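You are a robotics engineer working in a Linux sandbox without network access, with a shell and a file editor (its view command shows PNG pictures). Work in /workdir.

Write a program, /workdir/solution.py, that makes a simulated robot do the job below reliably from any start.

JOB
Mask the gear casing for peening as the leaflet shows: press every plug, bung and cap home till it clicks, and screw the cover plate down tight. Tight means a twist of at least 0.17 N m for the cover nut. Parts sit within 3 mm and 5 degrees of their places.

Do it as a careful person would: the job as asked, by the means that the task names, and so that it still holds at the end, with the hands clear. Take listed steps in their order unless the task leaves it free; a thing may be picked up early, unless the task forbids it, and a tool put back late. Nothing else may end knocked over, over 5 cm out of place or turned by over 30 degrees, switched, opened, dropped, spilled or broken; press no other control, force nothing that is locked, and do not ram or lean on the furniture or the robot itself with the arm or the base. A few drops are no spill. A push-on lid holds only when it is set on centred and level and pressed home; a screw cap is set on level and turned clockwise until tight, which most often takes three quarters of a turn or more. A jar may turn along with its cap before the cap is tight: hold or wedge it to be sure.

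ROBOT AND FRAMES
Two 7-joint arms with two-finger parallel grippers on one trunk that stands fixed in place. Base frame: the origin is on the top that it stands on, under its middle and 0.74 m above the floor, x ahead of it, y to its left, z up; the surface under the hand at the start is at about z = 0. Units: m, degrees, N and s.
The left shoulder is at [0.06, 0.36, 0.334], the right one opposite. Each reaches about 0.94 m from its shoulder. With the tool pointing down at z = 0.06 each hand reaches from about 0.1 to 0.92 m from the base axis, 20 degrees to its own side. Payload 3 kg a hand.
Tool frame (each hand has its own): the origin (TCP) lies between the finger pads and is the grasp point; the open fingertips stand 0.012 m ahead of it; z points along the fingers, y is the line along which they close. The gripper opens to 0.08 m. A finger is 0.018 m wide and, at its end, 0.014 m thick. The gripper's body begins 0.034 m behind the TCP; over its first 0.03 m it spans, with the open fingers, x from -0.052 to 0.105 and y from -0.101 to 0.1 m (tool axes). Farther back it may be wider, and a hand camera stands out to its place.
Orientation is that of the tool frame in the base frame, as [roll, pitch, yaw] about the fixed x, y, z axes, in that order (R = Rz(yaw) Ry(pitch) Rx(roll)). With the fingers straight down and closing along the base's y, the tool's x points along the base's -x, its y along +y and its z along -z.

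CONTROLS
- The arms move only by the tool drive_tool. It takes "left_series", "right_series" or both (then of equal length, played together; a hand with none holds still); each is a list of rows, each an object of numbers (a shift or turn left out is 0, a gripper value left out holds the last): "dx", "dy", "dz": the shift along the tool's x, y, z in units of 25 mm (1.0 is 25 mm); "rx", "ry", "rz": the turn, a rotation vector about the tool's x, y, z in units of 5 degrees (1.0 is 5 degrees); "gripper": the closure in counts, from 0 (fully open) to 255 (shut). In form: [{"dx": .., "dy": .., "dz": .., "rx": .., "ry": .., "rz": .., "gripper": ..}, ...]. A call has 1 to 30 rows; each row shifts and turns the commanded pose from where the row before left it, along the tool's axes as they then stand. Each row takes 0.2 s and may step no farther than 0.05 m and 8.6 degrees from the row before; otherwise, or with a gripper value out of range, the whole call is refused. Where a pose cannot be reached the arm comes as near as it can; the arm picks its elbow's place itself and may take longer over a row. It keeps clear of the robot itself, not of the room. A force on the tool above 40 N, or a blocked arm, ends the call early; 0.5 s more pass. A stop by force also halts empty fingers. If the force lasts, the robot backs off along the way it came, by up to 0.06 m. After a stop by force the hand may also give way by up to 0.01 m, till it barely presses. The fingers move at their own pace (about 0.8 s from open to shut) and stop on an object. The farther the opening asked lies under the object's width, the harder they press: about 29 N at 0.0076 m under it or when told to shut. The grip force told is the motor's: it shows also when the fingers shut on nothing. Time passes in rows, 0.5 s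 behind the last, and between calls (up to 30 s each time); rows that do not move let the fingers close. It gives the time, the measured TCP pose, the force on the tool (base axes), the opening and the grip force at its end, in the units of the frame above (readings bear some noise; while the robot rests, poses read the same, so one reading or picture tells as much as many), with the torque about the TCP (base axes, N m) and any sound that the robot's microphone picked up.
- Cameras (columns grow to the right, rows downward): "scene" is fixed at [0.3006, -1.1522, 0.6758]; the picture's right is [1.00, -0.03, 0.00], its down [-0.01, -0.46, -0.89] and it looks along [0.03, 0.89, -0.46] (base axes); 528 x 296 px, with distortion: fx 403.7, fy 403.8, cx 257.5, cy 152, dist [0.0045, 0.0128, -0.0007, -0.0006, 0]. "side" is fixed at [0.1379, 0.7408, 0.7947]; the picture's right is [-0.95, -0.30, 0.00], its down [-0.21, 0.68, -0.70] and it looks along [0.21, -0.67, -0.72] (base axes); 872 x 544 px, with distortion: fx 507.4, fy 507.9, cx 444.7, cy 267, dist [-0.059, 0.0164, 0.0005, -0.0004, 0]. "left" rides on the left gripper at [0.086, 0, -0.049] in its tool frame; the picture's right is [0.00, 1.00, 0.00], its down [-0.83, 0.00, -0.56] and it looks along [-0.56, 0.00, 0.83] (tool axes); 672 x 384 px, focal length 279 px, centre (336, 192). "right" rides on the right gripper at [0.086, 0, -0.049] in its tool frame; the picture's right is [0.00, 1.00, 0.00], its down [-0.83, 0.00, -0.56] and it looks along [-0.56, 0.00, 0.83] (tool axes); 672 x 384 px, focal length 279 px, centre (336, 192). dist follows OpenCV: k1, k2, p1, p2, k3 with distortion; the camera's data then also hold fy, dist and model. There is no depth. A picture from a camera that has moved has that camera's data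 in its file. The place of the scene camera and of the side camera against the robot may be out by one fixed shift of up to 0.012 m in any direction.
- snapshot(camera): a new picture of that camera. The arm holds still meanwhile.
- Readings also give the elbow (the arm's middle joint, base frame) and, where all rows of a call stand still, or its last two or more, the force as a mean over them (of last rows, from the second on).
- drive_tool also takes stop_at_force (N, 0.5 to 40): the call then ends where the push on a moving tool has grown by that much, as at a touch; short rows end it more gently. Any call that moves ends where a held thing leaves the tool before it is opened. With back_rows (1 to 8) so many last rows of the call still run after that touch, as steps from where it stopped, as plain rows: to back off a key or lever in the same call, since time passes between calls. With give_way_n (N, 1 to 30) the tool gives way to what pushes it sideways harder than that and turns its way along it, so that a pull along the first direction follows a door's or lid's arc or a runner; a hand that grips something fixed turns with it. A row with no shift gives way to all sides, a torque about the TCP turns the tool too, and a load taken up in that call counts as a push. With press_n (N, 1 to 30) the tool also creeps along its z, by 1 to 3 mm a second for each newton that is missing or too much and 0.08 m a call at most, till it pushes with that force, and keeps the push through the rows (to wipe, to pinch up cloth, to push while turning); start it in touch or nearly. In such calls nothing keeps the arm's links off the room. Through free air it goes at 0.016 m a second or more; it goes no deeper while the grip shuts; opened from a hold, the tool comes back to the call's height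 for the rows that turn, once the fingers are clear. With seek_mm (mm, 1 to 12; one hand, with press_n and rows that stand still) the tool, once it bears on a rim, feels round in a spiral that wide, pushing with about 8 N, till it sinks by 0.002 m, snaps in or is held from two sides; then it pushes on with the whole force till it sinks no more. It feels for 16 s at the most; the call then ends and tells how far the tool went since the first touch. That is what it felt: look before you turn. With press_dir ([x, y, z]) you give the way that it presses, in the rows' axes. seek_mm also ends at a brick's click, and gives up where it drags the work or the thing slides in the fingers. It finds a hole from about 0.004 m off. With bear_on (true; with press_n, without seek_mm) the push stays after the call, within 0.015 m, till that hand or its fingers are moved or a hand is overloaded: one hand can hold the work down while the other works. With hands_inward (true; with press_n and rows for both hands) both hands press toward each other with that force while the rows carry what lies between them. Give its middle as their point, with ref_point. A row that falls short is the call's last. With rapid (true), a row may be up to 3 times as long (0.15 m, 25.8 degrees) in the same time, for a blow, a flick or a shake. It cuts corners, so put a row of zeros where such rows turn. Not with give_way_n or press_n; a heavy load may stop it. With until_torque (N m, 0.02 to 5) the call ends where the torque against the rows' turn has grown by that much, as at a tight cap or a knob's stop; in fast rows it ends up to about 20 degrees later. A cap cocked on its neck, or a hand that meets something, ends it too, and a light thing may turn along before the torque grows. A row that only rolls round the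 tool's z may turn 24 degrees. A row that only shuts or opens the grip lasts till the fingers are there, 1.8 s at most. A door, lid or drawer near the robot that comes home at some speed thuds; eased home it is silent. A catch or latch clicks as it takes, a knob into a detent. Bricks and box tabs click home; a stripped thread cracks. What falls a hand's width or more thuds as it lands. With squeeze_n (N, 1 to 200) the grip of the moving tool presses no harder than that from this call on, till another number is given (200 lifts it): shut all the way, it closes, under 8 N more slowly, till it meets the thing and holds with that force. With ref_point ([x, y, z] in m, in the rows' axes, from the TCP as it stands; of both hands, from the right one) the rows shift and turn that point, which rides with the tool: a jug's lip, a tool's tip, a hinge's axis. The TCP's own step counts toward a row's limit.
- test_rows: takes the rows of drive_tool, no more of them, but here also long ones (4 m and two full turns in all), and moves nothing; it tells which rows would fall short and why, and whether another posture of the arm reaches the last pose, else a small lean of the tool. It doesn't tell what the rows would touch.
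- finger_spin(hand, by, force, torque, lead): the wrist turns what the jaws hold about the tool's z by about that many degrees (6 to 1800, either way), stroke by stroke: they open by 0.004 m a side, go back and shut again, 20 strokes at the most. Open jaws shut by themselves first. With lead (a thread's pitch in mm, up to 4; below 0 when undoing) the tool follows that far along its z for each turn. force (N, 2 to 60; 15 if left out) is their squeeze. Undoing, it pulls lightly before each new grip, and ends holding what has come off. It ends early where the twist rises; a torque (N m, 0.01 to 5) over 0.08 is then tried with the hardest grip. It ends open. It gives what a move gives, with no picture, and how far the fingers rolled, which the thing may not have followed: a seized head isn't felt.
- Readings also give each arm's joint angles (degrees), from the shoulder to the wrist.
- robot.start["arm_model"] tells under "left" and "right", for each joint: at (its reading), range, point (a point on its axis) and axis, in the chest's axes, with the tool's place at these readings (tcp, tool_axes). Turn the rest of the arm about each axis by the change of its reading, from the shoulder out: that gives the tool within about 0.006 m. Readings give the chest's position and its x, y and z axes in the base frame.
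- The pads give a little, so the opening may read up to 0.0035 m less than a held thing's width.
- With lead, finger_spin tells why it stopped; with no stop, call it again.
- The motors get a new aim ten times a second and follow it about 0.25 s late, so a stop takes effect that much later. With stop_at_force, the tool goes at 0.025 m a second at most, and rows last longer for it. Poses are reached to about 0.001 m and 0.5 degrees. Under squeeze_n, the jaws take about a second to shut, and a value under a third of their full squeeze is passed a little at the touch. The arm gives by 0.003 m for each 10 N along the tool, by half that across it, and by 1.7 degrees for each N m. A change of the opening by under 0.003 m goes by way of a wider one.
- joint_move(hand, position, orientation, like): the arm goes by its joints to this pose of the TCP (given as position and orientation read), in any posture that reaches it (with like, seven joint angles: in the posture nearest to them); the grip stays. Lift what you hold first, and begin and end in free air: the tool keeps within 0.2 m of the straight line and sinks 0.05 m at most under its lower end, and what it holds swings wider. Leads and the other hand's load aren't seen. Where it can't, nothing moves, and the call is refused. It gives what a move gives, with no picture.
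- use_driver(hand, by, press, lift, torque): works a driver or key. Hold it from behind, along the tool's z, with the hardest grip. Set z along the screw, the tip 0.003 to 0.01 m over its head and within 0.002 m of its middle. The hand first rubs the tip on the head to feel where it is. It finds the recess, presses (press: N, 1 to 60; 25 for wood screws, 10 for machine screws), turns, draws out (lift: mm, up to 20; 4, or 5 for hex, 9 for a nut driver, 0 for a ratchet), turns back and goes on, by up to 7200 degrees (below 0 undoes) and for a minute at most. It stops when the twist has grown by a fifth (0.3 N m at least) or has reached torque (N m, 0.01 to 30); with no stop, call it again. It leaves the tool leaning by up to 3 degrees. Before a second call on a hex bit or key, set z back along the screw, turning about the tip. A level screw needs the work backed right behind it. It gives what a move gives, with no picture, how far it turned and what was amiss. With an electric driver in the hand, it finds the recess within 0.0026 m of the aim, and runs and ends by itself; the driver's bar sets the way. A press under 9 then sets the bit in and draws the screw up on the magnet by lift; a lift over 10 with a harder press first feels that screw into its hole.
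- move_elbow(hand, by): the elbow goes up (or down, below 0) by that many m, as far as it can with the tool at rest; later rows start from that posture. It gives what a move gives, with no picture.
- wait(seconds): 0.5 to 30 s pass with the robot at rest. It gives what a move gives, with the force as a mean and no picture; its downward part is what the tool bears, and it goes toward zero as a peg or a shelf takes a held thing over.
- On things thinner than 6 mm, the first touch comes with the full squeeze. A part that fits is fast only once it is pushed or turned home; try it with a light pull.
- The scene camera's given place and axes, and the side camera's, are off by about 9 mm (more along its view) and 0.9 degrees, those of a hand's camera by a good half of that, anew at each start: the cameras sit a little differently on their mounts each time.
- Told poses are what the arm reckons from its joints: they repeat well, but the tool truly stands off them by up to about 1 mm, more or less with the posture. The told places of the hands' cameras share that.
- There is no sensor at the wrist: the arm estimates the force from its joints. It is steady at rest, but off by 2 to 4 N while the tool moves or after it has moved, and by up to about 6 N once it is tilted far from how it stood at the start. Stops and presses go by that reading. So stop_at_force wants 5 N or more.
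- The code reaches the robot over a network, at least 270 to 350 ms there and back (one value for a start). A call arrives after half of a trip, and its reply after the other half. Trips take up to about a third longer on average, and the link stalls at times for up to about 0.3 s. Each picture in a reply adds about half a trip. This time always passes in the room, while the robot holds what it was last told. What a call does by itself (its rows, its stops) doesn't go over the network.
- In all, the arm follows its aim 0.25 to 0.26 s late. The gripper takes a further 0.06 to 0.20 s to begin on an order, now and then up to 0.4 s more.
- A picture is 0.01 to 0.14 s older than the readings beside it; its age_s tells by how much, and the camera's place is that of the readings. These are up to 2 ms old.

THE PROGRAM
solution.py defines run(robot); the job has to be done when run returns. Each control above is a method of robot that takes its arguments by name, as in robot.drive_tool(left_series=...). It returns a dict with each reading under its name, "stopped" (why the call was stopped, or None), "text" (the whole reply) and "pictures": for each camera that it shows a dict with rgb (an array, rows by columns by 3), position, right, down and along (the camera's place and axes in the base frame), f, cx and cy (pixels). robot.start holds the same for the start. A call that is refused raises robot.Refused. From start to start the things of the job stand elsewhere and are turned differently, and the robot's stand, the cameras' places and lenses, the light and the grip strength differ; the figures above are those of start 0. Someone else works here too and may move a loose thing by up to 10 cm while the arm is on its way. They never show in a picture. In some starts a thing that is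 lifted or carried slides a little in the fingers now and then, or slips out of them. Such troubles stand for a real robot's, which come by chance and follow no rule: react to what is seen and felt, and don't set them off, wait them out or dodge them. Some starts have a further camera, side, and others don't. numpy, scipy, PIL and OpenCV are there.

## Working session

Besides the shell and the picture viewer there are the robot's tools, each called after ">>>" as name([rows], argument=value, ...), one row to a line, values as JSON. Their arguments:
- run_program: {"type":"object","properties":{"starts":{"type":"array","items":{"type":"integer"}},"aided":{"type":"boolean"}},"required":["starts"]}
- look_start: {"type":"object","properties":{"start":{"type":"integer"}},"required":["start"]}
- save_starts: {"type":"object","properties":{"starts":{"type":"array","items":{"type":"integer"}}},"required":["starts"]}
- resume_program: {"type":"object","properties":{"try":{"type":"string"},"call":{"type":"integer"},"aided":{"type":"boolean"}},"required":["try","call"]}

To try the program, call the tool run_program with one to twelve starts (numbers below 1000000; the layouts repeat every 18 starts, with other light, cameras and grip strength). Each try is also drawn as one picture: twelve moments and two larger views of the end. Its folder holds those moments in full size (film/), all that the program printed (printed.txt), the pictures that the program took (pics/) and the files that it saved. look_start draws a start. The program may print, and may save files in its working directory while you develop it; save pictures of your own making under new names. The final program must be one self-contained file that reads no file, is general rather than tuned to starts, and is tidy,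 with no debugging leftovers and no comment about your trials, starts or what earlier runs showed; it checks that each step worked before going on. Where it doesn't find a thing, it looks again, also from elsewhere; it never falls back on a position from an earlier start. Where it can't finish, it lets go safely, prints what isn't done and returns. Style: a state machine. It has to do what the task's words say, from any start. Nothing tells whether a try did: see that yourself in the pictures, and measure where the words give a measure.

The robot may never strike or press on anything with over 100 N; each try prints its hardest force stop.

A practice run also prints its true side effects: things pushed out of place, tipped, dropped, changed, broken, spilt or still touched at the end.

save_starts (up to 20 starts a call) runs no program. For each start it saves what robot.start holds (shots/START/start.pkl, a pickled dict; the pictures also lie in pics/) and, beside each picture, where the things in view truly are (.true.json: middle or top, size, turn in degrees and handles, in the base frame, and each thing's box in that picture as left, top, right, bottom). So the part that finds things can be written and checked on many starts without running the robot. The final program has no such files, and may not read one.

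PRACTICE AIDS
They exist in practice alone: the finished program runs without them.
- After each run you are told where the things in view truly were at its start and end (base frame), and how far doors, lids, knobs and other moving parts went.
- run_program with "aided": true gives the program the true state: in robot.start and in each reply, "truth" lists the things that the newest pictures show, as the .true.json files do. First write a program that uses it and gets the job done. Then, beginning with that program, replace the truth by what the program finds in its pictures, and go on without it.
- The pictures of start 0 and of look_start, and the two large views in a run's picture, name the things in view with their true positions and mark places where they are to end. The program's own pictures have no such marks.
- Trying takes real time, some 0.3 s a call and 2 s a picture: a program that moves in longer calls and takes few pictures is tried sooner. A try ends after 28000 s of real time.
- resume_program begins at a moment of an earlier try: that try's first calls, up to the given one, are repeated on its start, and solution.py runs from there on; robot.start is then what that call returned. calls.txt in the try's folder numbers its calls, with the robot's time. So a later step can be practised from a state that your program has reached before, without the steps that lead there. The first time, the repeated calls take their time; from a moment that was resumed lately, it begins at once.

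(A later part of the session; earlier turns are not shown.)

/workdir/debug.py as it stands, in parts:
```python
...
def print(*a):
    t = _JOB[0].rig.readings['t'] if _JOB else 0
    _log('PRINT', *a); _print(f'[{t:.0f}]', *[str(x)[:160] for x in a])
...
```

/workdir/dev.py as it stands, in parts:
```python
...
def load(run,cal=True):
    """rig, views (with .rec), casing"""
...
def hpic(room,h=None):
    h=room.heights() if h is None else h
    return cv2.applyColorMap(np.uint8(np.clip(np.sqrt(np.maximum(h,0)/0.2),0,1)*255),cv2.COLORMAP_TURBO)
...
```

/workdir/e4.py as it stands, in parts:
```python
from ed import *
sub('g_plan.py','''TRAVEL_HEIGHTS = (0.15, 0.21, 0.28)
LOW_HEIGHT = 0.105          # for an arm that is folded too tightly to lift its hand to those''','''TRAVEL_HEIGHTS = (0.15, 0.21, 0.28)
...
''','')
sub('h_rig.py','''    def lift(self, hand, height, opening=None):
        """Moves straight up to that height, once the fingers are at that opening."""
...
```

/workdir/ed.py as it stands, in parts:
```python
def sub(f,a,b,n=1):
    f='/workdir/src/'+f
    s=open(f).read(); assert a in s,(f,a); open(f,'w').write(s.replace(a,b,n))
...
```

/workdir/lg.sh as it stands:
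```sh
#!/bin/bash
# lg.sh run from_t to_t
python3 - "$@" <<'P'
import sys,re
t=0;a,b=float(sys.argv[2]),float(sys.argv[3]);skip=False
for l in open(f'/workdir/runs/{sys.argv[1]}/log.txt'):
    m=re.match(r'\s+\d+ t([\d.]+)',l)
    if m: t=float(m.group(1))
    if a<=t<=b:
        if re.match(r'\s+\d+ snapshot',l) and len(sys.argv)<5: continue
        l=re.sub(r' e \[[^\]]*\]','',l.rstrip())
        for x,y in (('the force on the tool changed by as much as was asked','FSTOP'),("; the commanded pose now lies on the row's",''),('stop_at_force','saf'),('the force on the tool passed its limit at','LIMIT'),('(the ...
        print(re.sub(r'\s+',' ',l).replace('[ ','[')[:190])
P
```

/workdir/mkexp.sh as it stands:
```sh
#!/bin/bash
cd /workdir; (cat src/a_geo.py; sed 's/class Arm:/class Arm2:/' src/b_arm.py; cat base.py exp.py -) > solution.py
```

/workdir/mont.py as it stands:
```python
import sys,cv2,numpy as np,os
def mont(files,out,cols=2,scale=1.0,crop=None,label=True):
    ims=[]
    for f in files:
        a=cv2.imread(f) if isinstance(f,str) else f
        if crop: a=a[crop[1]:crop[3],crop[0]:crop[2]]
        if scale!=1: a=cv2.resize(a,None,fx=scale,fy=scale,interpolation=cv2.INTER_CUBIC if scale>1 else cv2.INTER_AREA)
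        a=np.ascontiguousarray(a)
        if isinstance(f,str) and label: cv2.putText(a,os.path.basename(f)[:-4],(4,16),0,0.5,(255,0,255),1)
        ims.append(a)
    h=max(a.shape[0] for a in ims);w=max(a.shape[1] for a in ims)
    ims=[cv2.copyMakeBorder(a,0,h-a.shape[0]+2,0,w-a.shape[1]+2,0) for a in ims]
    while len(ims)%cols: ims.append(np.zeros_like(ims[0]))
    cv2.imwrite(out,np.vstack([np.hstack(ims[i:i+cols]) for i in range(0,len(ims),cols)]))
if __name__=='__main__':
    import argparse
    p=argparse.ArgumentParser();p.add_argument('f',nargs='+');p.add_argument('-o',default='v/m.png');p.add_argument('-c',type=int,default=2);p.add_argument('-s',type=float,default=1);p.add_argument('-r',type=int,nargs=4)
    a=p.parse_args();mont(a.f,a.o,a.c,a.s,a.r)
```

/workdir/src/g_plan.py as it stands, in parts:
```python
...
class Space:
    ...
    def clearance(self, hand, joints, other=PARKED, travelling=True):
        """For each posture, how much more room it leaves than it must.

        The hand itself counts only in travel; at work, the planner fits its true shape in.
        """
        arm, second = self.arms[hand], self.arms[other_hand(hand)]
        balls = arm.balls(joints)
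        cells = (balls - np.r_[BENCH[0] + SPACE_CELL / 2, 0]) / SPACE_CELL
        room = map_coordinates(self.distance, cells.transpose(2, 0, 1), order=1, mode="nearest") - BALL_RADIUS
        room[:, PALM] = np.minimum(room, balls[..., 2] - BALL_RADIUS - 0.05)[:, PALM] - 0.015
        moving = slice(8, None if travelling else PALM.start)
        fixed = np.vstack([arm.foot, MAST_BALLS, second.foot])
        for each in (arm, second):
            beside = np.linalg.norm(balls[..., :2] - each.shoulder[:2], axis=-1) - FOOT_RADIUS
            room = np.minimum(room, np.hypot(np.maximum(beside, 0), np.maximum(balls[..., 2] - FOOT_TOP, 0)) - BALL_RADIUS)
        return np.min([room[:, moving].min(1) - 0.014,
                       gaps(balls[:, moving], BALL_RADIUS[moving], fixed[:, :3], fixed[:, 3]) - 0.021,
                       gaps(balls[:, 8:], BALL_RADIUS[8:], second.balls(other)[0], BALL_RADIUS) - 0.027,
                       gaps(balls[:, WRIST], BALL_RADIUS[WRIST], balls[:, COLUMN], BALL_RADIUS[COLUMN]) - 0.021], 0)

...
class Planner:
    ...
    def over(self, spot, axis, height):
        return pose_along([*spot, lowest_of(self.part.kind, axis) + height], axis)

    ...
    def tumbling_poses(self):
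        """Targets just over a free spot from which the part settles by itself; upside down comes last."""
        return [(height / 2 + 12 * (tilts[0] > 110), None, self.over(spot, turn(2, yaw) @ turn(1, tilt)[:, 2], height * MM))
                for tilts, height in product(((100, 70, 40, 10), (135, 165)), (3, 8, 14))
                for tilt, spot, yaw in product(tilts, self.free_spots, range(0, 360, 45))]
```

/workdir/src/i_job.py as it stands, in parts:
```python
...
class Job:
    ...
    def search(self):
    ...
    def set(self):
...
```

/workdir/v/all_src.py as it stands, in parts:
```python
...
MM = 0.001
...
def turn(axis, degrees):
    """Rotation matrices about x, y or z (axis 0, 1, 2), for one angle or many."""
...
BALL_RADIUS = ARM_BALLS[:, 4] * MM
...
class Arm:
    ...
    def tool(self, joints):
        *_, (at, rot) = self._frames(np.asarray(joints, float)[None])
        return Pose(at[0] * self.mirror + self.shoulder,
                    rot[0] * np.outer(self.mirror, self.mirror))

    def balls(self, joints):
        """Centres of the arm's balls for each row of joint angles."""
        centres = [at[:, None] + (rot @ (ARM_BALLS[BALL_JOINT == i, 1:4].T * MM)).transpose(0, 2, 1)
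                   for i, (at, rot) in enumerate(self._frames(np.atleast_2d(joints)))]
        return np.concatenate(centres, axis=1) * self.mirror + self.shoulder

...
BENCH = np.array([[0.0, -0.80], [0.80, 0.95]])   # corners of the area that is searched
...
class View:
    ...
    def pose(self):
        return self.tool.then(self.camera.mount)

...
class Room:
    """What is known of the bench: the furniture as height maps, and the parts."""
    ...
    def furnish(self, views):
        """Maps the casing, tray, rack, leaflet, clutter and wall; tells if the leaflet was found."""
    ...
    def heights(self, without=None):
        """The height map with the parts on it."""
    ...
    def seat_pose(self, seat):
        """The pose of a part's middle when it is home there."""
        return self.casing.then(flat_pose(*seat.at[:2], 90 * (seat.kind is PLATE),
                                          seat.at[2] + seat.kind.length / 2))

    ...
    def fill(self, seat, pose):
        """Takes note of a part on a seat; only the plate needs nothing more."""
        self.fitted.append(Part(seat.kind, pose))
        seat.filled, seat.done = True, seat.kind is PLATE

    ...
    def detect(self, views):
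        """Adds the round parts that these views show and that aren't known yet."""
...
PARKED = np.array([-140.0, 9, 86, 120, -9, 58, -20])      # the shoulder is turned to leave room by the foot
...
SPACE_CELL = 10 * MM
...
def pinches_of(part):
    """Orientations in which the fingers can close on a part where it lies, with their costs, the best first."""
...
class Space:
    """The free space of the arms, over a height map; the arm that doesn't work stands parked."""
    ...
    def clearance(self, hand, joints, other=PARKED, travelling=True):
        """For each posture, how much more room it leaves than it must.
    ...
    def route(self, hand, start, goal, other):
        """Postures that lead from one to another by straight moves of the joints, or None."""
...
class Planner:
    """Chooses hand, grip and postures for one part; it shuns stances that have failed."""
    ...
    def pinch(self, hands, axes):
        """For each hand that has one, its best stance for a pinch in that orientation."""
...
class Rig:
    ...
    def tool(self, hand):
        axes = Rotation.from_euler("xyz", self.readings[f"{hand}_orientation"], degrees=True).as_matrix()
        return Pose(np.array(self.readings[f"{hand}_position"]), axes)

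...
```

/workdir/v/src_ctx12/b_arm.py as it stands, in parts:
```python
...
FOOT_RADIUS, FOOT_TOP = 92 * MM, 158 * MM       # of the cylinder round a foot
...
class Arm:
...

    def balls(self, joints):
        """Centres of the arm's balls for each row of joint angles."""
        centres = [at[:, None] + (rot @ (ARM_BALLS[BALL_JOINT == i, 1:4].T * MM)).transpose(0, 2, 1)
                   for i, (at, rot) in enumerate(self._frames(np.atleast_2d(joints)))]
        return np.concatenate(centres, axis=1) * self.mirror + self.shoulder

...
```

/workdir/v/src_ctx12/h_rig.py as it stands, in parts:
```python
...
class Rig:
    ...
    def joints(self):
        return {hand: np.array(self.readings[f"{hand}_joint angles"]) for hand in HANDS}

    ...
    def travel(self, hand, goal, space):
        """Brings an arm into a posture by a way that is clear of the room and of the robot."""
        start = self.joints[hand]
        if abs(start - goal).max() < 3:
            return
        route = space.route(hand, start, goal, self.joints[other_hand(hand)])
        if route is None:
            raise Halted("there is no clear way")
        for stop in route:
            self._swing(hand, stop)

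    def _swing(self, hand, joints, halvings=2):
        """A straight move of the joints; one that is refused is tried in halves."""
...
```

```bash
cd /workdir; for n in 221 257 228 231; do echo == $n; grep -n "passed its limit\|leant" runs/031_start$n/log.txt | grep -v PRINT | sed -E 's/ e \[[^]]*\]//; s/ +/ /g' | cut -c1-200; done; ./lg.sh 031_start257 1268 1300; ./lg.sh 031_start216 112 175
```

```text
== 221
479: 348 t853.2 drive12 r [306. 75.8 87.7] q [ 63 18 -3 137 3 25 -69] F [ 1.7 1.7 -0.5] g24.0/24 {'until_torque': 0.3} STOP 7 (right): the force on the tool passed its limit at 40 N (the readings are 
== 257
460: 300 t736.6 drive6 l [410.5 133.9 68.8] q [ 31 12 1 152 0 15 -27] F [-1.1 0.6 -2.9] g19.9/0 STOP 1 (left): the force on the tool passed its limit at 40 N (the readings are from after the stop)
827: 526 t1284.5 joint r [ 597.3 -130.8 227.2] q [-19 24 45 110 -13 62 -67] d71 F [0.3 0.4 0.4] g23.6/0 stopped (right): the force on the tool passed its limit at 40 N (the readings are from after the
== 228
227: 167 t380.7 drive12 l [324.9 -73.6 88.1] q [ 56 19 3 136 -2 25 72] F [-0.8 -1.6 -0.7] g24.4/24 {'until_torque': 0.3} STOP 3 (left): the force on the tool passed its limit at 40 N (the readings are
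== 231
178: 129 t304.4 drive12 r [374.7 -24.3 87.5] q [ 93 19 -41 143 31 25 61] F [ 0. 1. -0.6] g24.0/20 {'until_torque': 0.3} STOP 12 (right): the force on the tool passed its limit at 40 N (the readings ar
279: 198 t493.1 drive12 l [305.5 -24. 87.3] q [ 25 16 29 145 -20 22 -109] F [ 1.1 0.1 -0.6] g24.1/20 {'until_torque': 0.3} STOP 11 (left): the force on the tool passed its limit at 40 N (the readings 
 524 t1278.9 joint l [369.7 817.6 318.1] q [-140 7 85 120 -7 58 -22] d2 F [0.8 -0.6 -1.6] g0.0/30
 525 t1281.1 joint r [575.6 -546.5 297.3] q [-100 8 81 123 -8 54 -41] d2 F [2. -0.5 0. ] g23.6/0
 526 t1284.5 joint r [597.3 -130.8 227.2] q [-19 24 45 110 -13 62 -67] d71 F [0.3 0.4 0.4] g23.6/0 stopped (right): LIMIT 40 N 
PRINT Halted in approach: stopped (right hand): LIMIT 40 N ; the commanded pose is now the measured one
RECOVER small plug
 527 t1285.9 drive3 r [597. -131.6 278.3] q [-21 19 47 107 -9 68 -69] F [1.3 -0.8 -0.5] g23.6/0
CHOOSE
 plan right small plug [170.1 263.3 7.6] t96 -> [420. -370. 8.2] cost 18.8 10.5 1.1 th119 o12.2 z15.0 w12 cpu 28.1
APPROACH small plug
 52 t112.2 drive4 l [292. -214.5 67.7] q [66 35 2 111 -3 34 -20] F [-0.1 0.6 0.3] g60.1/0
 plan left cover plate [292.1 -215.2 8.3] t0 -> [339.8 -23.2 67. ] cost 3.3 0.5 0.6 th0 o0.0 z15.1 w14 cpu 0.3
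GRIP cover plate
 54 t116.7 drive15 l [292.1 -215.4 18.9] q [66 41 2 109 -4 30 -19] F [-1.6 0.1 1.5] g60.1/0 {'saf': 10}
 55 t118.5 drive1 l [292.1 -215.4 19.1] q [66 41 2 109 -4 30 -19] F [-1.8 0.1 1.1] g45.4/44
 56 t120.5 drive6 l [292.4 -214.6 149.8] q [64 26 4 112 -3 43 -20] F [-0.1 -0.6 -1.4] g45.4/44
 held [0.1 -0. 10.6] lean 0.0 0.0
CARRY cover plate
 57 t123.3 joint l [339.8 -23.3 150.7] q [55 6 -1 142 0 32 54] d2 F [-1.8 -0.2 -1.3] g45.4/44
 58 t124.7 drive3 l [340. -23.4 112.4] q [55 11 -1 142 0 26 54] F [-1.1 0.9 1. ] g45.4/44
 in_hand True
 held [2. -1.2 7.8] lean -2.1 -0.0 shift [-0. -0.4 0. ]
SET cover plate
 60 t127.2 drive20 l [341.5 -22.7 98.4] q [56 13 -2 143 -3 22 56] F [-1.8 1.2 0.9] g45.4/44 {'saf': 7} STOP 6 (left): FSTOP line, as far along as the tool got
 61 t128.4 drive2 l [341.7 -22.7 101.2] q [56 13 -2 143 -3 23 56] F [-1.8 0.6 -1.3] g45.4/44
 62 t134.4 drive10 l [339.2 -24. 77. ] q [54 17 0 142 0 21 54] F [-2.8 -0.1 -0.2] g45.4/44 {'press_n': 6, 'seek_mm': 3} the left went: [-0.0026, -0.0011, -0.0213] STOP 10 (left): it sank and
PRINT The cover plate didn't go onto its seat.
REPLAN cover plate
 63 t136.1 drive4 l [339.7 -23.1 149.9] q [53 6 0 142 0 32 54] F [-0.7 0.6 -2.5] g45.4/44
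CARRY cover plate
 64 t141.5 joint l [338.1 -23.2 149.8] q [51 6 3 142 2 34 -128] d4 F [-1.5 0.8 -1.6] g45.4/44
 65 t142.9 drive3 l [337.9 -23.4 109.7] q [51 12 3 142 2 28 -128] F [-0.8 1.6 0.8] g45.4/44
 in_hand True
 held [-1.1 0.7 11.2] lean 0.2 0.0 shift [0.4 -1.8 0. ]
SET cover plate
 67 t148.3 drive20 l [340.9 -24.6 77. ] q [54 17 0 142 0 21 -127] F [-1. 0.7 1.5] g45.4/44 {'saf': 7}
RELEASE cover plate
 68 t150.3 drive5 l [338.4 -23.1 149.7] q [53 6 1 143 0 31 -126] F [-0.6 0.6 0.3] g54.4/0
 shows_at ('cover plate', np.True_)
CHOOSE
EXAMINE cover nut
 70 t152.9 joint l [172.7 -170.8 149.5] q [74 15 4 129 -2 36 -161] d3 F [-1.2 1. -0.4] g54.4/0
 73 t157.8 joint l [182.2 -135.9 149.5] q [81 11 -4 135 1 34 -75] d0 F [-2.4 -0.6 0.6] g54.4/0
 casing [339.9 69.3 0. ] -0.05
 cover nut [160.7 -150.4 7.6] t1 n2 6.3
CHOOSE
EXAMINE cover nut
 76 t162.9 joint l [475. -232.3 149.2] q [58 43 -4 83 4 55 -97] d2 F [-1.4 1. 0.5] g54.4/0
 79 t168.0 joint l [443.5 -224.1 149.7] q [56 38 1 91 -1 52 -3] d1 F [-0.5 0.6 -0.1] g54.4/0
 casing [339.9 69.3 0. ] -0.05
 small bung [502.5 -188.3 16.4] t0 n7
 cover nut [455.1 -244.6 11.6] t1 n7 13.0
CHOOSE
 plan left cover nut [160.7 -150.4 7.6] t1 -> [374.3 -23.3 79.4] cost 2.4 0.8 0.3 th0 o0.0 z13.9 w18 cpu 0.7
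APPROACH cover nut
 82 t173.2 joint l [160. -149.9 150. ] q [55 13 23 133 -11 35 -18] d1 F [-0.9 -0.4 -0.8] g54.4/0
 83 t174.8 drive4 l [160.2 -150.3 63.3] q [59 25 18 132 -20 26 -11] F [-1.5 0.6 0.3] g42.1/0
 plan left cover nut [160.8 -150.2 7.3] t2 -> [374.3 -23.3 79.4] cost 2.1 0.6 0.2 th0 o0.0 z13.9 w18 cpu 0.4
GRIP cover nut
```

```bash
cd /workdir; cat t59.py | head -20; ./lg.sh 031_start257 1235 1281 | cut -c1-150 | tail -12; ./lg.sh 031_start257 1286 1345 | cut -c1-150 | head -30;  ./lg.sh 031_start257 722 745 | cut -c1-150; ls runs/031_start257/film
```

```text
# false finds: replay detect on later views of a run with the furnished room; list finds that no true part explains
from dev import *
import sys,re
def one(run):
    cv2.setNumThreads(1)
    rig,V,casing=load(run)
    n=sum(r['state']=='survey' for r in V.recs); vs=V[:n]
    vs.sort(key=lambda v:v.tool.p[2]>0.25); vs=vs[:6]+V.first+vs[6:]
    room=Room();room.casing=casing;room.furnish(vs);room.surveyed=True
    room.detect(vs); out=[f'{run} n{len(room.loose)}']
    known=list(room.loose); room.fitted=[Part(s.kind,room.seat_pose(s)) for s in room.seats[1:]]
    j=n
    while j<len(V.recs):
        st=V.recs[j]['state']; k=j+1
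        if st in('examine','search'):
            while k<len(V.recs) and V.recs[k]['state']==st and k-j<(2 if st=='examine' else 10): k+=1
        if st in('examine','search','approach'):
            room.loose=list(known); room.detect(V[j:k])
            out+=[f"  {j} {st} {p.kind.name} {np.round(p.pose.p*1000)} t{p.tilt:.0f}" for p in room.loose if p not in known and (p.pose.p[0]>0.6 or p.pose.p[1]<-0.5 or p.pose.p[1]>0.7)]
        for i in range(j,k): V[i]=None
 518 t1237.1 drive5 l [267.6 33.3 150.8] q [73 31 -4 113 -19 104 -14] F [-0.9 4.4 -4.2] g20.0/0
 shows_at ('small plug', np.True_)
CHOOSE
PRESS small plug
 520 t1240.7 joint l [267. 42.7 150. ] q [59 -8 -2 160 -1 28 -48] d2 F [0.2 -1.1 -1.8] g20.0/0
 521 t1242.1 drive3 l [267.8 42.1 111.8] q [59 0 -2 160 0 20 -48] F [-0.9 0.9 -2.2] g0.0/30
 522 t1245.1 drive11 l [268.1 41.9 97.7] q [59 3 -2 160 0 17 -48] F [-2.2 4. 16.1] g0.0/30 {'saf': 22}
 523 t1246.7 drive4 l [267.4 42.3 149.9] q [58 -8 -1 160 0 28 -48] F [-0.2 0.5 -3.7] g0.0/30
CHOOSE
 plan right small plug [170.1 263.3 7.6] t96 -> [420. -370. 8.2] cost 17.3 9.8 1.8 th101 o7.9 z-1.6 w12 cpu 25.7
APPROACH small plug
 524 t1278.9 joint l [369.7 817.6 318.1] q [-140 7 85 120 -7 58 -22] d2 F [0.8 -0.6 -1.6] g0.0/30
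 528 t1316.9 joint r [348.8 206. 263.1] q [23 22 39 108 10 51 10] d0 F [1.9 0.5 0.3] g23.6/0
 529 t1318.9 joint r [170.4 262.3 150.1] q [53 30 24 110 23 42 54] d0 F [2.3 1. 0.4] g23.6/0
 530 t1320.5 drive4 r [170. 261.3 69.6] q [54 39 23 109 22 35 51] F [1.5 -0.3 0.6] g23.6/0
 plan right small plug [170.2 263.3 7.7] t96 -> [420. -370. 8.2] cost 18.2 10.2 1.0 th119 o12.2 z15.0 w12 cpu 14.5
GRIP small plug
 532 t1339.2 drive15 r [170.6 261.7 19.9] q [55 46 22 107 22 31 50] F [1.7 0.3 0. ] g23.6/0 {'saf': 10}
 533 t1340.7 drive1 r [170.6 261.7 19.9] q [55 46 22 107 22 31 50] F [1.5 0. -0.3] g14.3/38
 534 t1342.7 drive6 r [170.3 261.4 150.1] q [52 30 24 111 23 42 54] F [2.2 0.1 0.1] g14.2/39
 held [-4.8 -0. 11.3] lean 119.7 -0.0
CARRY small plug
 294 t723.0 drive1 l [294.9 -248. 17.4] q [57 46 12 101 -14 35 -13] F [-0.4 1.3 1.3] g13.6/39
 295 t725.0 drive6 l [295.7 -249.5 149.8] q [54 32 16 103 -10 47 -15] F [0. 1.5 -1.8] g13.5/40
 held [-1.5 0. 2.3] lean -0.1 -0.0
CARRY stud cap
 296 t728.2 joint l [411.1 132.4 149.4] q [32 -2 1 153 0 29 -27] d2 F [0.3 1. -0.8] g13.5/39
 297 t729.6 drive3 l [410. 133.5 102.8] q [32 6 1 153 0 21 -27] F [-1. 1.6 -1.4] g13.5/39
 in_hand True
 held [-1.5 0. 2.8] lean -0.1 -0.0 shift [0.2 0.2 0. ]
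SET stud cap
 299 t735.1 drive20 l [409.8 133.4 69.4] q [32 12 1 152 0 15 -27] F [-7. 3.1 13.2] g13.5/39 {'saf': 18} heard: snap
RELEASE stud cap
 300 t736.6 drive6 l [410.5 133.9 68.8] q [31 12 1 152 0 15 -27] F [-1.1 0.6 -2.9] g19.9/0 STOP 1 (left): LIMIT 40 N 
 301 t738.2 drive4 l [409.7 134.1 148.8] q [31 -2 2 153 1 29 -28] F [0.5 1.2 -2. ] g19.9/0
 shows_at ('stud cap', np.True_)
CHOOSE
PRESS stud cap
 303 t740.2 joint l [410.8 131.8 149.6] q [31 -2 2 153 1 29 -28] d3 F [0.1 3.2 -2.7] g19.9/0
 304 t741.6 drive3 l [410.7 132. 105.3] q [31 6 2 153 0 21 -27] F [-0.6 2. -0.5] g0.0/30
 305 t744.6 drive11 l [411.2 131.8 91.1] q [30 8 2 153 0 19 -27] F [-6.9 3.7 17.8] g0.0/30 {'saf': 22}
00_0s.png
01_42s.png
02_87s.png
03_166s.png
04_241s.png
05_336s.png
06_464s.png
07_653s.png
08_847s.png
09_1052s.png
10_1237s.png
11_1444s.png
```

```bash
cd /workdir; cat > t63.py <<'E'
from dev import *
rig,V,casing=load('031_start257')
n=sum(r['state']=='survey' for r in V.recs); vs=V[:n]
vs.sort(key=lambda v:v.tool.p[2]>0.25); vs=vs[:6]+V.first+vs[6:]
room=Room();room.casing=casing;room.furnish(vs);room.surveyed=True
sp=Space(rig.arms,room.heights()); arm=rig.arms['right']
a=np.array([-100,8,81,123,-8,54,-41.]);b=np.array([-19,24,45,110,-13,62,-67.])
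for s in np.arange(0,2.01,0.125):
    q=a+s*(b-a); print(s,np.round(arm.tool(q).p*1000),round(sp.clearance('right',q[None])[0]*1000))
B=arm.balls(b)[0];cells=(B-np.r_[BENCH[0]+SPACE_CELL/2,0])/SPACE_CELL
r=map_coordinates(sp.distance,cells.T,order=1,mode='nearest')-BALL_RADIUS
for i in r.argsort()[:5]: print(i,np.round(B[i]*1000),round(r[i]*1000))
im=hpic(room)
for p,rad in zip(B[20:],BALL_RADIUS[20:]): cv2.circle(im,tuple(int(x) for x in ((p[:2]-BENCH[0])*1000)[::-1]),int(rad*1000),(255,255,255),1)
im=cv2.resize(im[::-1,::-1],None,fx=0.6,fy=0.6,interpolation=cv2.INTER_AREA)
f=cv2.imread('runs/031_start257/film/10_1237s.png');f=cv2.resize(f,(im.shape[1],f.shape[0]*im.shape[1]//f.shape[1]))
cv2.imwrite('v/a.png',np.vstack([im,f]))
E
python3 t63.py
```

```text
0.0 [ 574. -550.  295.] 102
0.125 [ 596. -501.  296.] 70
0.25 [ 612. -451.  293.] 43
0.375 [ 623. -398.  287.] 22
0.5 [ 629. -345.  279.] 8
0.625 [ 630. -290.  268.] 0
0.75 [ 624. -235.  255.] 0
0.875 [ 613. -181.  239.] 8
1.0 [ 595. -128.  222.] -40
1.125 [572. -77. 204.] -39
1.25 [543. -29. 185.] -21
1.375 [510.  16. 166.] 1
1.5 [472.  56. 146.] 33
1.625 [430.  92. 128.] 19
1.75 [386. 123. 110.] -6
1.875 [340. 150.  94.] -15
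2.0 [292. 172.  79.] -21
31 [ 683. -117.  263.] -11
29 [ 683. -118.  290.] -5
33 [ 644. -123.  270.] 17
27 [ 647. -124.  300.] 18
40 [ 611. -125.  220.] 32
```

View /workdir/v/a.png

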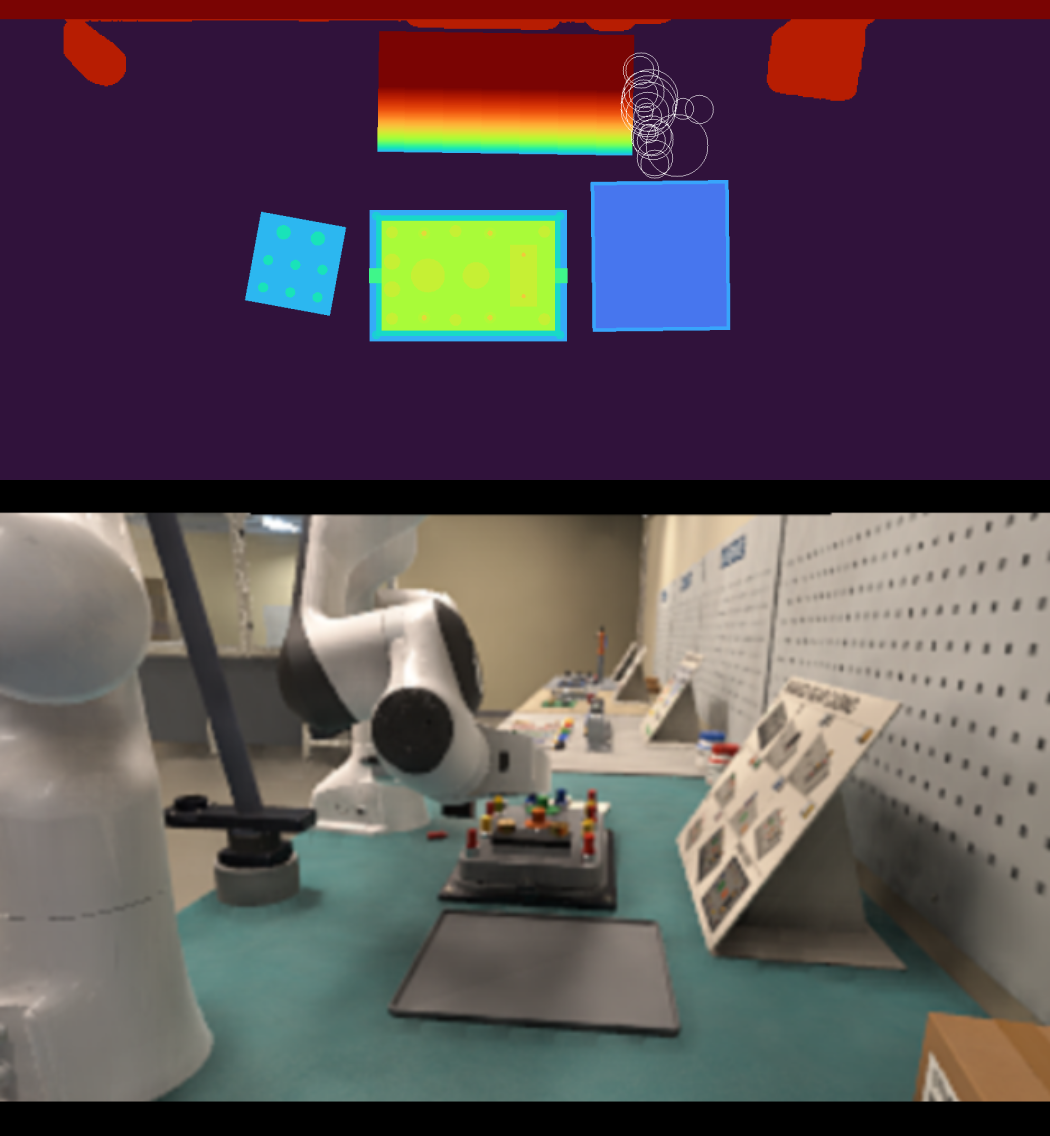

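```bash
cd /workdir; cat > t63.py <<'E'
from dev import *
rig,V,casing=load('031_start257')
n=sum(r['state']=='survey' for r in V.recs); vs=V[:n]
vs.sort(key=lambda v:v.tool.p[2]>0.25); vs=vs[:6]+V.first+vs[6:]
room=Room();room.casing=casing;room.furnish(vs);room.surveyed=True
room.detect(vs)
part=min(room.loose,key=lambda p:np.linalg.norm(p.pose.p-[.17,.263,.008]));room.loose=[part]
for s in room.seats[:-1]: room.fill(s,room.seat_pose(s))
sp=Space(rig.arms,room.heights()); arm=rig.arms['right']
a=np.array([-100,8,81,123,-8,54,-41.]);b=np.array([-19,24,45,110,-13,62,-67.])
pl=Planner(sp,room,part,{'right':PARKED,'left':np.array([58,-8,-1,160,0,28,-48.])},[])
seen=set()
for cost,tilt,axes in pinches_of(part)[:900]:
    st=pl.pinch(['right'],axes).get('right')
    if st and cost+st.cost<12:
        rt=sp.route('right',PARKED,st.above,PARKED)
        print(round(cost+st.cost,1),np.round(st.above),round(sp.clearance('right',st.above[None])[0]*1000),[np.round(r).tolist() for r in rt[:-1]])
E
timeout 500 python3 t63.py | head -20
```

```text
10.1 [ 52.  35.  29. 101. -15.  55. -93.] 14 [[-41.0, 24.0, 61.0, 116.0, -20.0, 68.0, -53.0], [-33.0, 23.0, 65.0, 110.0, -15.0, 58.0, -60.0]]
11.5 [ 48.  31.  29. 111.  19.  41.  57.] 11 []
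```

```bash
cd /workdir; cat > t64.py <<'E'
from dev import *
rig,V,casing=load('031_start257')
n=sum(r['state']=='survey' for r in V.recs); vs=V[:n]
vs.sort(key=lambda v:v.tool.p[2]>0.25); vs=vs[:6]+V.first+vs[6:]
room=Room();room.casing=casing;room.furnish(vs);room.surveyed=True
sp=Space(rig.arms,room.heights()); arm=rig.arms['right']
a=np.array([-100,8,81,123,-8,54,-41.]);b=np.array([-19,24,45,110,-13,62,-67.]);g=np.array([52,35,29,101,-15,55,-93.])
for s in np.arange(0,1.01,0.0625):
    q=a+s*(g-a); print(s,np.round(q),np.round(arm.tool(q).p*1000),round(sp.clearance('right',q[None])[0]*1000))
E
python3 t64.py; grep -n "^ *52[3-7] " runs/031_start257/log.txt | cut -c1-260; sed -n 522,528p runs/031_start257/calls.txt
```

```text
0.0 [-100.    8.   81.  123.   -8.   54.  -41.] [ 574. -550.  295.] 102
0.0625 [-90.  10.  78. 122.  -8.  54. -44.] [ 599. -495.  298.] 67
0.125 [-81.  11.  74. 120.  -9.  54. -48.] [ 618. -438.  299.] 39
0.1875 [-72.  13.  71. 119.  -9.  54. -51.] [ 631. -378.  298.] 18
0.25 [-62.  15.  68. 118. -10.  54. -54.] [ 637. -317.  295.] 5
0.3125 [-52.  16.  65. 116. -10.  54. -57.] [ 636. -255.  290.] 0
0.375 [-43.  18.  62. 115. -11.  54. -60.] [ 628. -192.  283.] 4
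0.4375 [-34.  20.  58. 113. -11.  54. -64.] [ 613. -130.  275.] 12
0.5 [-24.  22.  55. 112. -12.  54. -67.] [590. -69. 265.] -2
0.5625 [-14.  23.  52. 111. -12.  55. -70.] [561. -10. 254.] 13
0.625 [ -5.  25.  48. 109. -12.  55. -74.] [524.  45. 241.] 36
0.6875 [  4.  27.  45. 108. -13.  55. -77.] [481.  96. 228.] 71
0.75 [ 14.  28.  42. 106. -13.  55. -80.] [432. 143. 213.] 95
0.8125 [ 24.  30.  39. 105. -14.  55. -83.] [377. 183. 197.] 91
0.875 [ 33.  32.  36. 104. -14.  55. -86.] [318. 218. 181.] 77
0.9375 [ 42.  33.  32. 102. -15.  55. -90.] [254. 245. 164.] 53
1.0 [ 52.  35.  29. 101. -15.  55. -93.] [188. 265. 147.] 14
821:  523 t1246.7 drive4 l [267.4  42.3 149.9] q [ 58  -8  -1 160   0  28 -48]  F [-0.2  0.5 -3.7] g0.0/30 e [ 0.   0.2 -0.1] 
825:  524 t1278.9 joint l [369.7 817.6 318.1] q [-140    7   85  120   -7   58  -22] d2 F [ 0.8 -0.6 -1.6] g0.0/30 e [ 0.   0.2 -0. ] 
826:  525 t1281.1 joint r [ 575.6 -546.5  297.3] q [-100    8   81  123   -8   54  -41] d2 F [ 2.  -0.5  0. ] g23.6/0 e [-0.2  0.4 -0.2] 
827:  526 t1284.5 joint r [ 597.3 -130.8  227.2] q [-19  24  45 110 -13  62 -67] d71 F [0.3 0.4 0.4] g23.6/0 e [ 410.  -396.2   77.2]  stopped (right): the force on the tool passed its limit at 40 N (the readings are from after the stop)
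830:  527 t1285.9 drive3 r [ 597.  -131.6  278.3] q [-21  19  47 107  -9  68 -69]  F [ 1.3 -0.8 -0.5] g23.6/0 e [-0.3 -0.8  0.3] 
522 1245.1 s drive_tool
523 1246.7 s drive_tool
524 1278.9 s joint_move
525 1281.1 s joint_move
526 1284.5 s joint_move
527 1285.9 s drive_tool
528 1316.9 s joint_move
```

```bash
cd /workdir; cat > t65.py <<'E'
from dev import *
import re
rig,V,casing=load('031_start257')
res=[]
def bow(arm,a,b):
    P=np.array([arm.tool(q).p for q in np.linspace(a,b,17)]);d=P[-1]-P[0]
    s=np.clip((P-P[0])@d/max(d@d,1e-9),0,1)
    return np.linalg.norm(P-P[0]-s[:,None]*d,axis=1).max(),min(P[0,2],P[-1,2])-P[:,2].min()
for f in sorted(sum((glob.glob(f'runs/{a}*/log.txt') for a in sys.argv[1:]),[])):
    last={};t0=0;prevjoint=False;refused=False
    for l in open(f):
        if 'REFUSED' in l: refused=True
        m=re.search(r't([\d.]+) (drive|joint)\d* (.) \[(.*?)\] q \[(.*?)\]',l)
        if m:
            q=np.array(m.group(5).split(),float);h='left' if m.group(3)=='l' else 'right';t=float(m.group(1))
            if m.group(2)=='joint' and h in last:
                res.append((*bow(rig.arms[h],last[h],q),abs(q-last[h]).max(),t-t0 if prevjoint and not refused else np.nan,'stopped' in l))
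            last[h]=q;t0=t;refused=False
        prevjoint=bool(m) and m.group(2)=='joint'
R=np.array(res,float);print(len(R))
print('bow',np.histogram(R[:,0],[0,.1,.15,.18,.2,.22,.25,.3,1])[0]);print('sink',np.histogram(R[:,1],[0,.02,.03,.04,.05,.06,.1,1])[0])
ok=~np.isnan(R[:,3])&(R[:,4]==0);A=R[ok]
good=(A[:,0]<.17)&(A[:,1]<.03)
for lo,hi in((40,80),(80,120),(120,160),(160,220),(220,330)):
    s=(A[:,2]>lo)&(A[:,2]<=hi)
    print(lo,hi,*[f"{n}: n{(s&m).sum()} {np.round(np.percentile(A[s&m,3]/A[s&m,2]*100,[5,50,95]),2) if (s&m).any() else ''}" for n,m in(('plain',good),('bowed',A[:,0]>.205),('sunk',A[:,1]>.052))])
E
python3 t65.py 028 029 031; grep -c REFUSED runs/031*/log.txt | tr '\n' ' '
```

```text
3458
bow [2886  283  106   42   31   36   50   24]
sink [3294  105   45   11    3    0    0]
40 80 plain: n305 [4.05 4.58 5.49] bowed: n0  sunk: n1 [4.05 4.05 4.05]
80 120 plain: n240 [3.59 3.88 4.29] bowed: n1 [3.81 3.81 3.81] sunk: n0 
120 160 plain: n131 [3.19 3.63 3.87] bowed: n16 [3.46 3.61 4.31] sunk: n0 
160 220 plain: n17 [2.9  3.43 3.55] bowed: n34 [3.32 3.41 3.58] sunk: n0 
220 330 plain: n0  bowed: n1 [3.26 3.26 3.26] sunk: n0 
runs/031_start216/log.txt:0 runs/031_start217/log.txt:0 runs/031_start218/log.txt:0 runs/031_start221/log.txt:0 runs/031_start222/log.txt:0 runs/031_start224/log.txt:0 runs/031_start228/log.txt:0 runs/031_start231/log.txt:1 runs/031_start239/log.txt:1 runs/031_start257/log.txt:0 
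```

```bash
cd /workdir; python3 - <<'E'
from ed import *
sub('b_arm.py','''    def balls(self, joints):''','''    def pieces(self, start, goal):
        """Stops on a straight move of the joints, between which the tool keeps near a straight line.

        On a move that bows or sinks more, the robot would choose a way of its own.
        """
        way = np.array([self.tool(joints).p for joints in np.linspace(start, goal, 9)])
        bow = np.linalg.norm(way - np.linspace(way[0], way[-1], 9), axis=1).max()
        if bow < 0.16 and way[[0, -1], 2].min() - way[:, 2].min() < 0.035:
            return [goal]
        middle = (start + goal) / 2
        return self.pieces(start, middle) + self.pieces(middle, goal)

    def balls(self, joints):''')
sub('h_rig.py','''        for stop in route:
            self._swing(hand, stop)
''','''        for end in route:
            for stop in self.arms[hand].pieces(self.joints[hand], end):
                self._swing(hand, stop)
''')
sub('g_plan.py','''            room = np.minimum(room, np.hypot(np.maximum(beside, 0), np.maximum(balls[..., 2] - FOOT_TOP, 0)) - BALL_RADIUS)
''','''            over = balls[..., 2] - FOOT_TOP
            room = np.minimum(room, np.hypot(np.maximum(beside, 0), np.maximum(over, 0)) - BALL_RADIUS)
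''')
sub('g_plan.py','''        return [(height / 2 + 12 * (tilts[0] > 110), None, self.over(spot, turn(2, yaw) @ turn(1, tilt)[:, 2], height * MM))
''','''        return [(height / 2 + 12 * (tilts[0] > 110), None,
                 self.over(spot, turn(2, yaw) @ turn(1, tilt)[:, 2], height * MM))
''')
E
sed -n 24,33p src/e_shapes.py; grep -n "^def \|^class \|^[A-Z_, ]* = " src/d_camera.py src/e_shapes.py | cut -c1-110 | wc -l
```

```text
        """Each view's outline counts as eight rays, however many it has."""
        rays = view.rays(pixels[::len(pixels) // 160 + 1])
        normals, weights = np.zeros_like(rays), np.full(len(rays), 8 / max(len(rays), 30))
        if bore is not None:
            ray = view.rays(bore)
            rays, normals, weights = np.vstack([rays, ray, ray]), np.vstack([normals, *across(ray)]), np.r_[weights, 4, 4]
        error = 3.2 * MM * np.linalg.norm(point - view.pose.p)
        return Sight(np.tile(view.pose.p, (len(rays), 1)), rays, normals, np.full(len(rays), error), weights)

    @staticmethod
42
```

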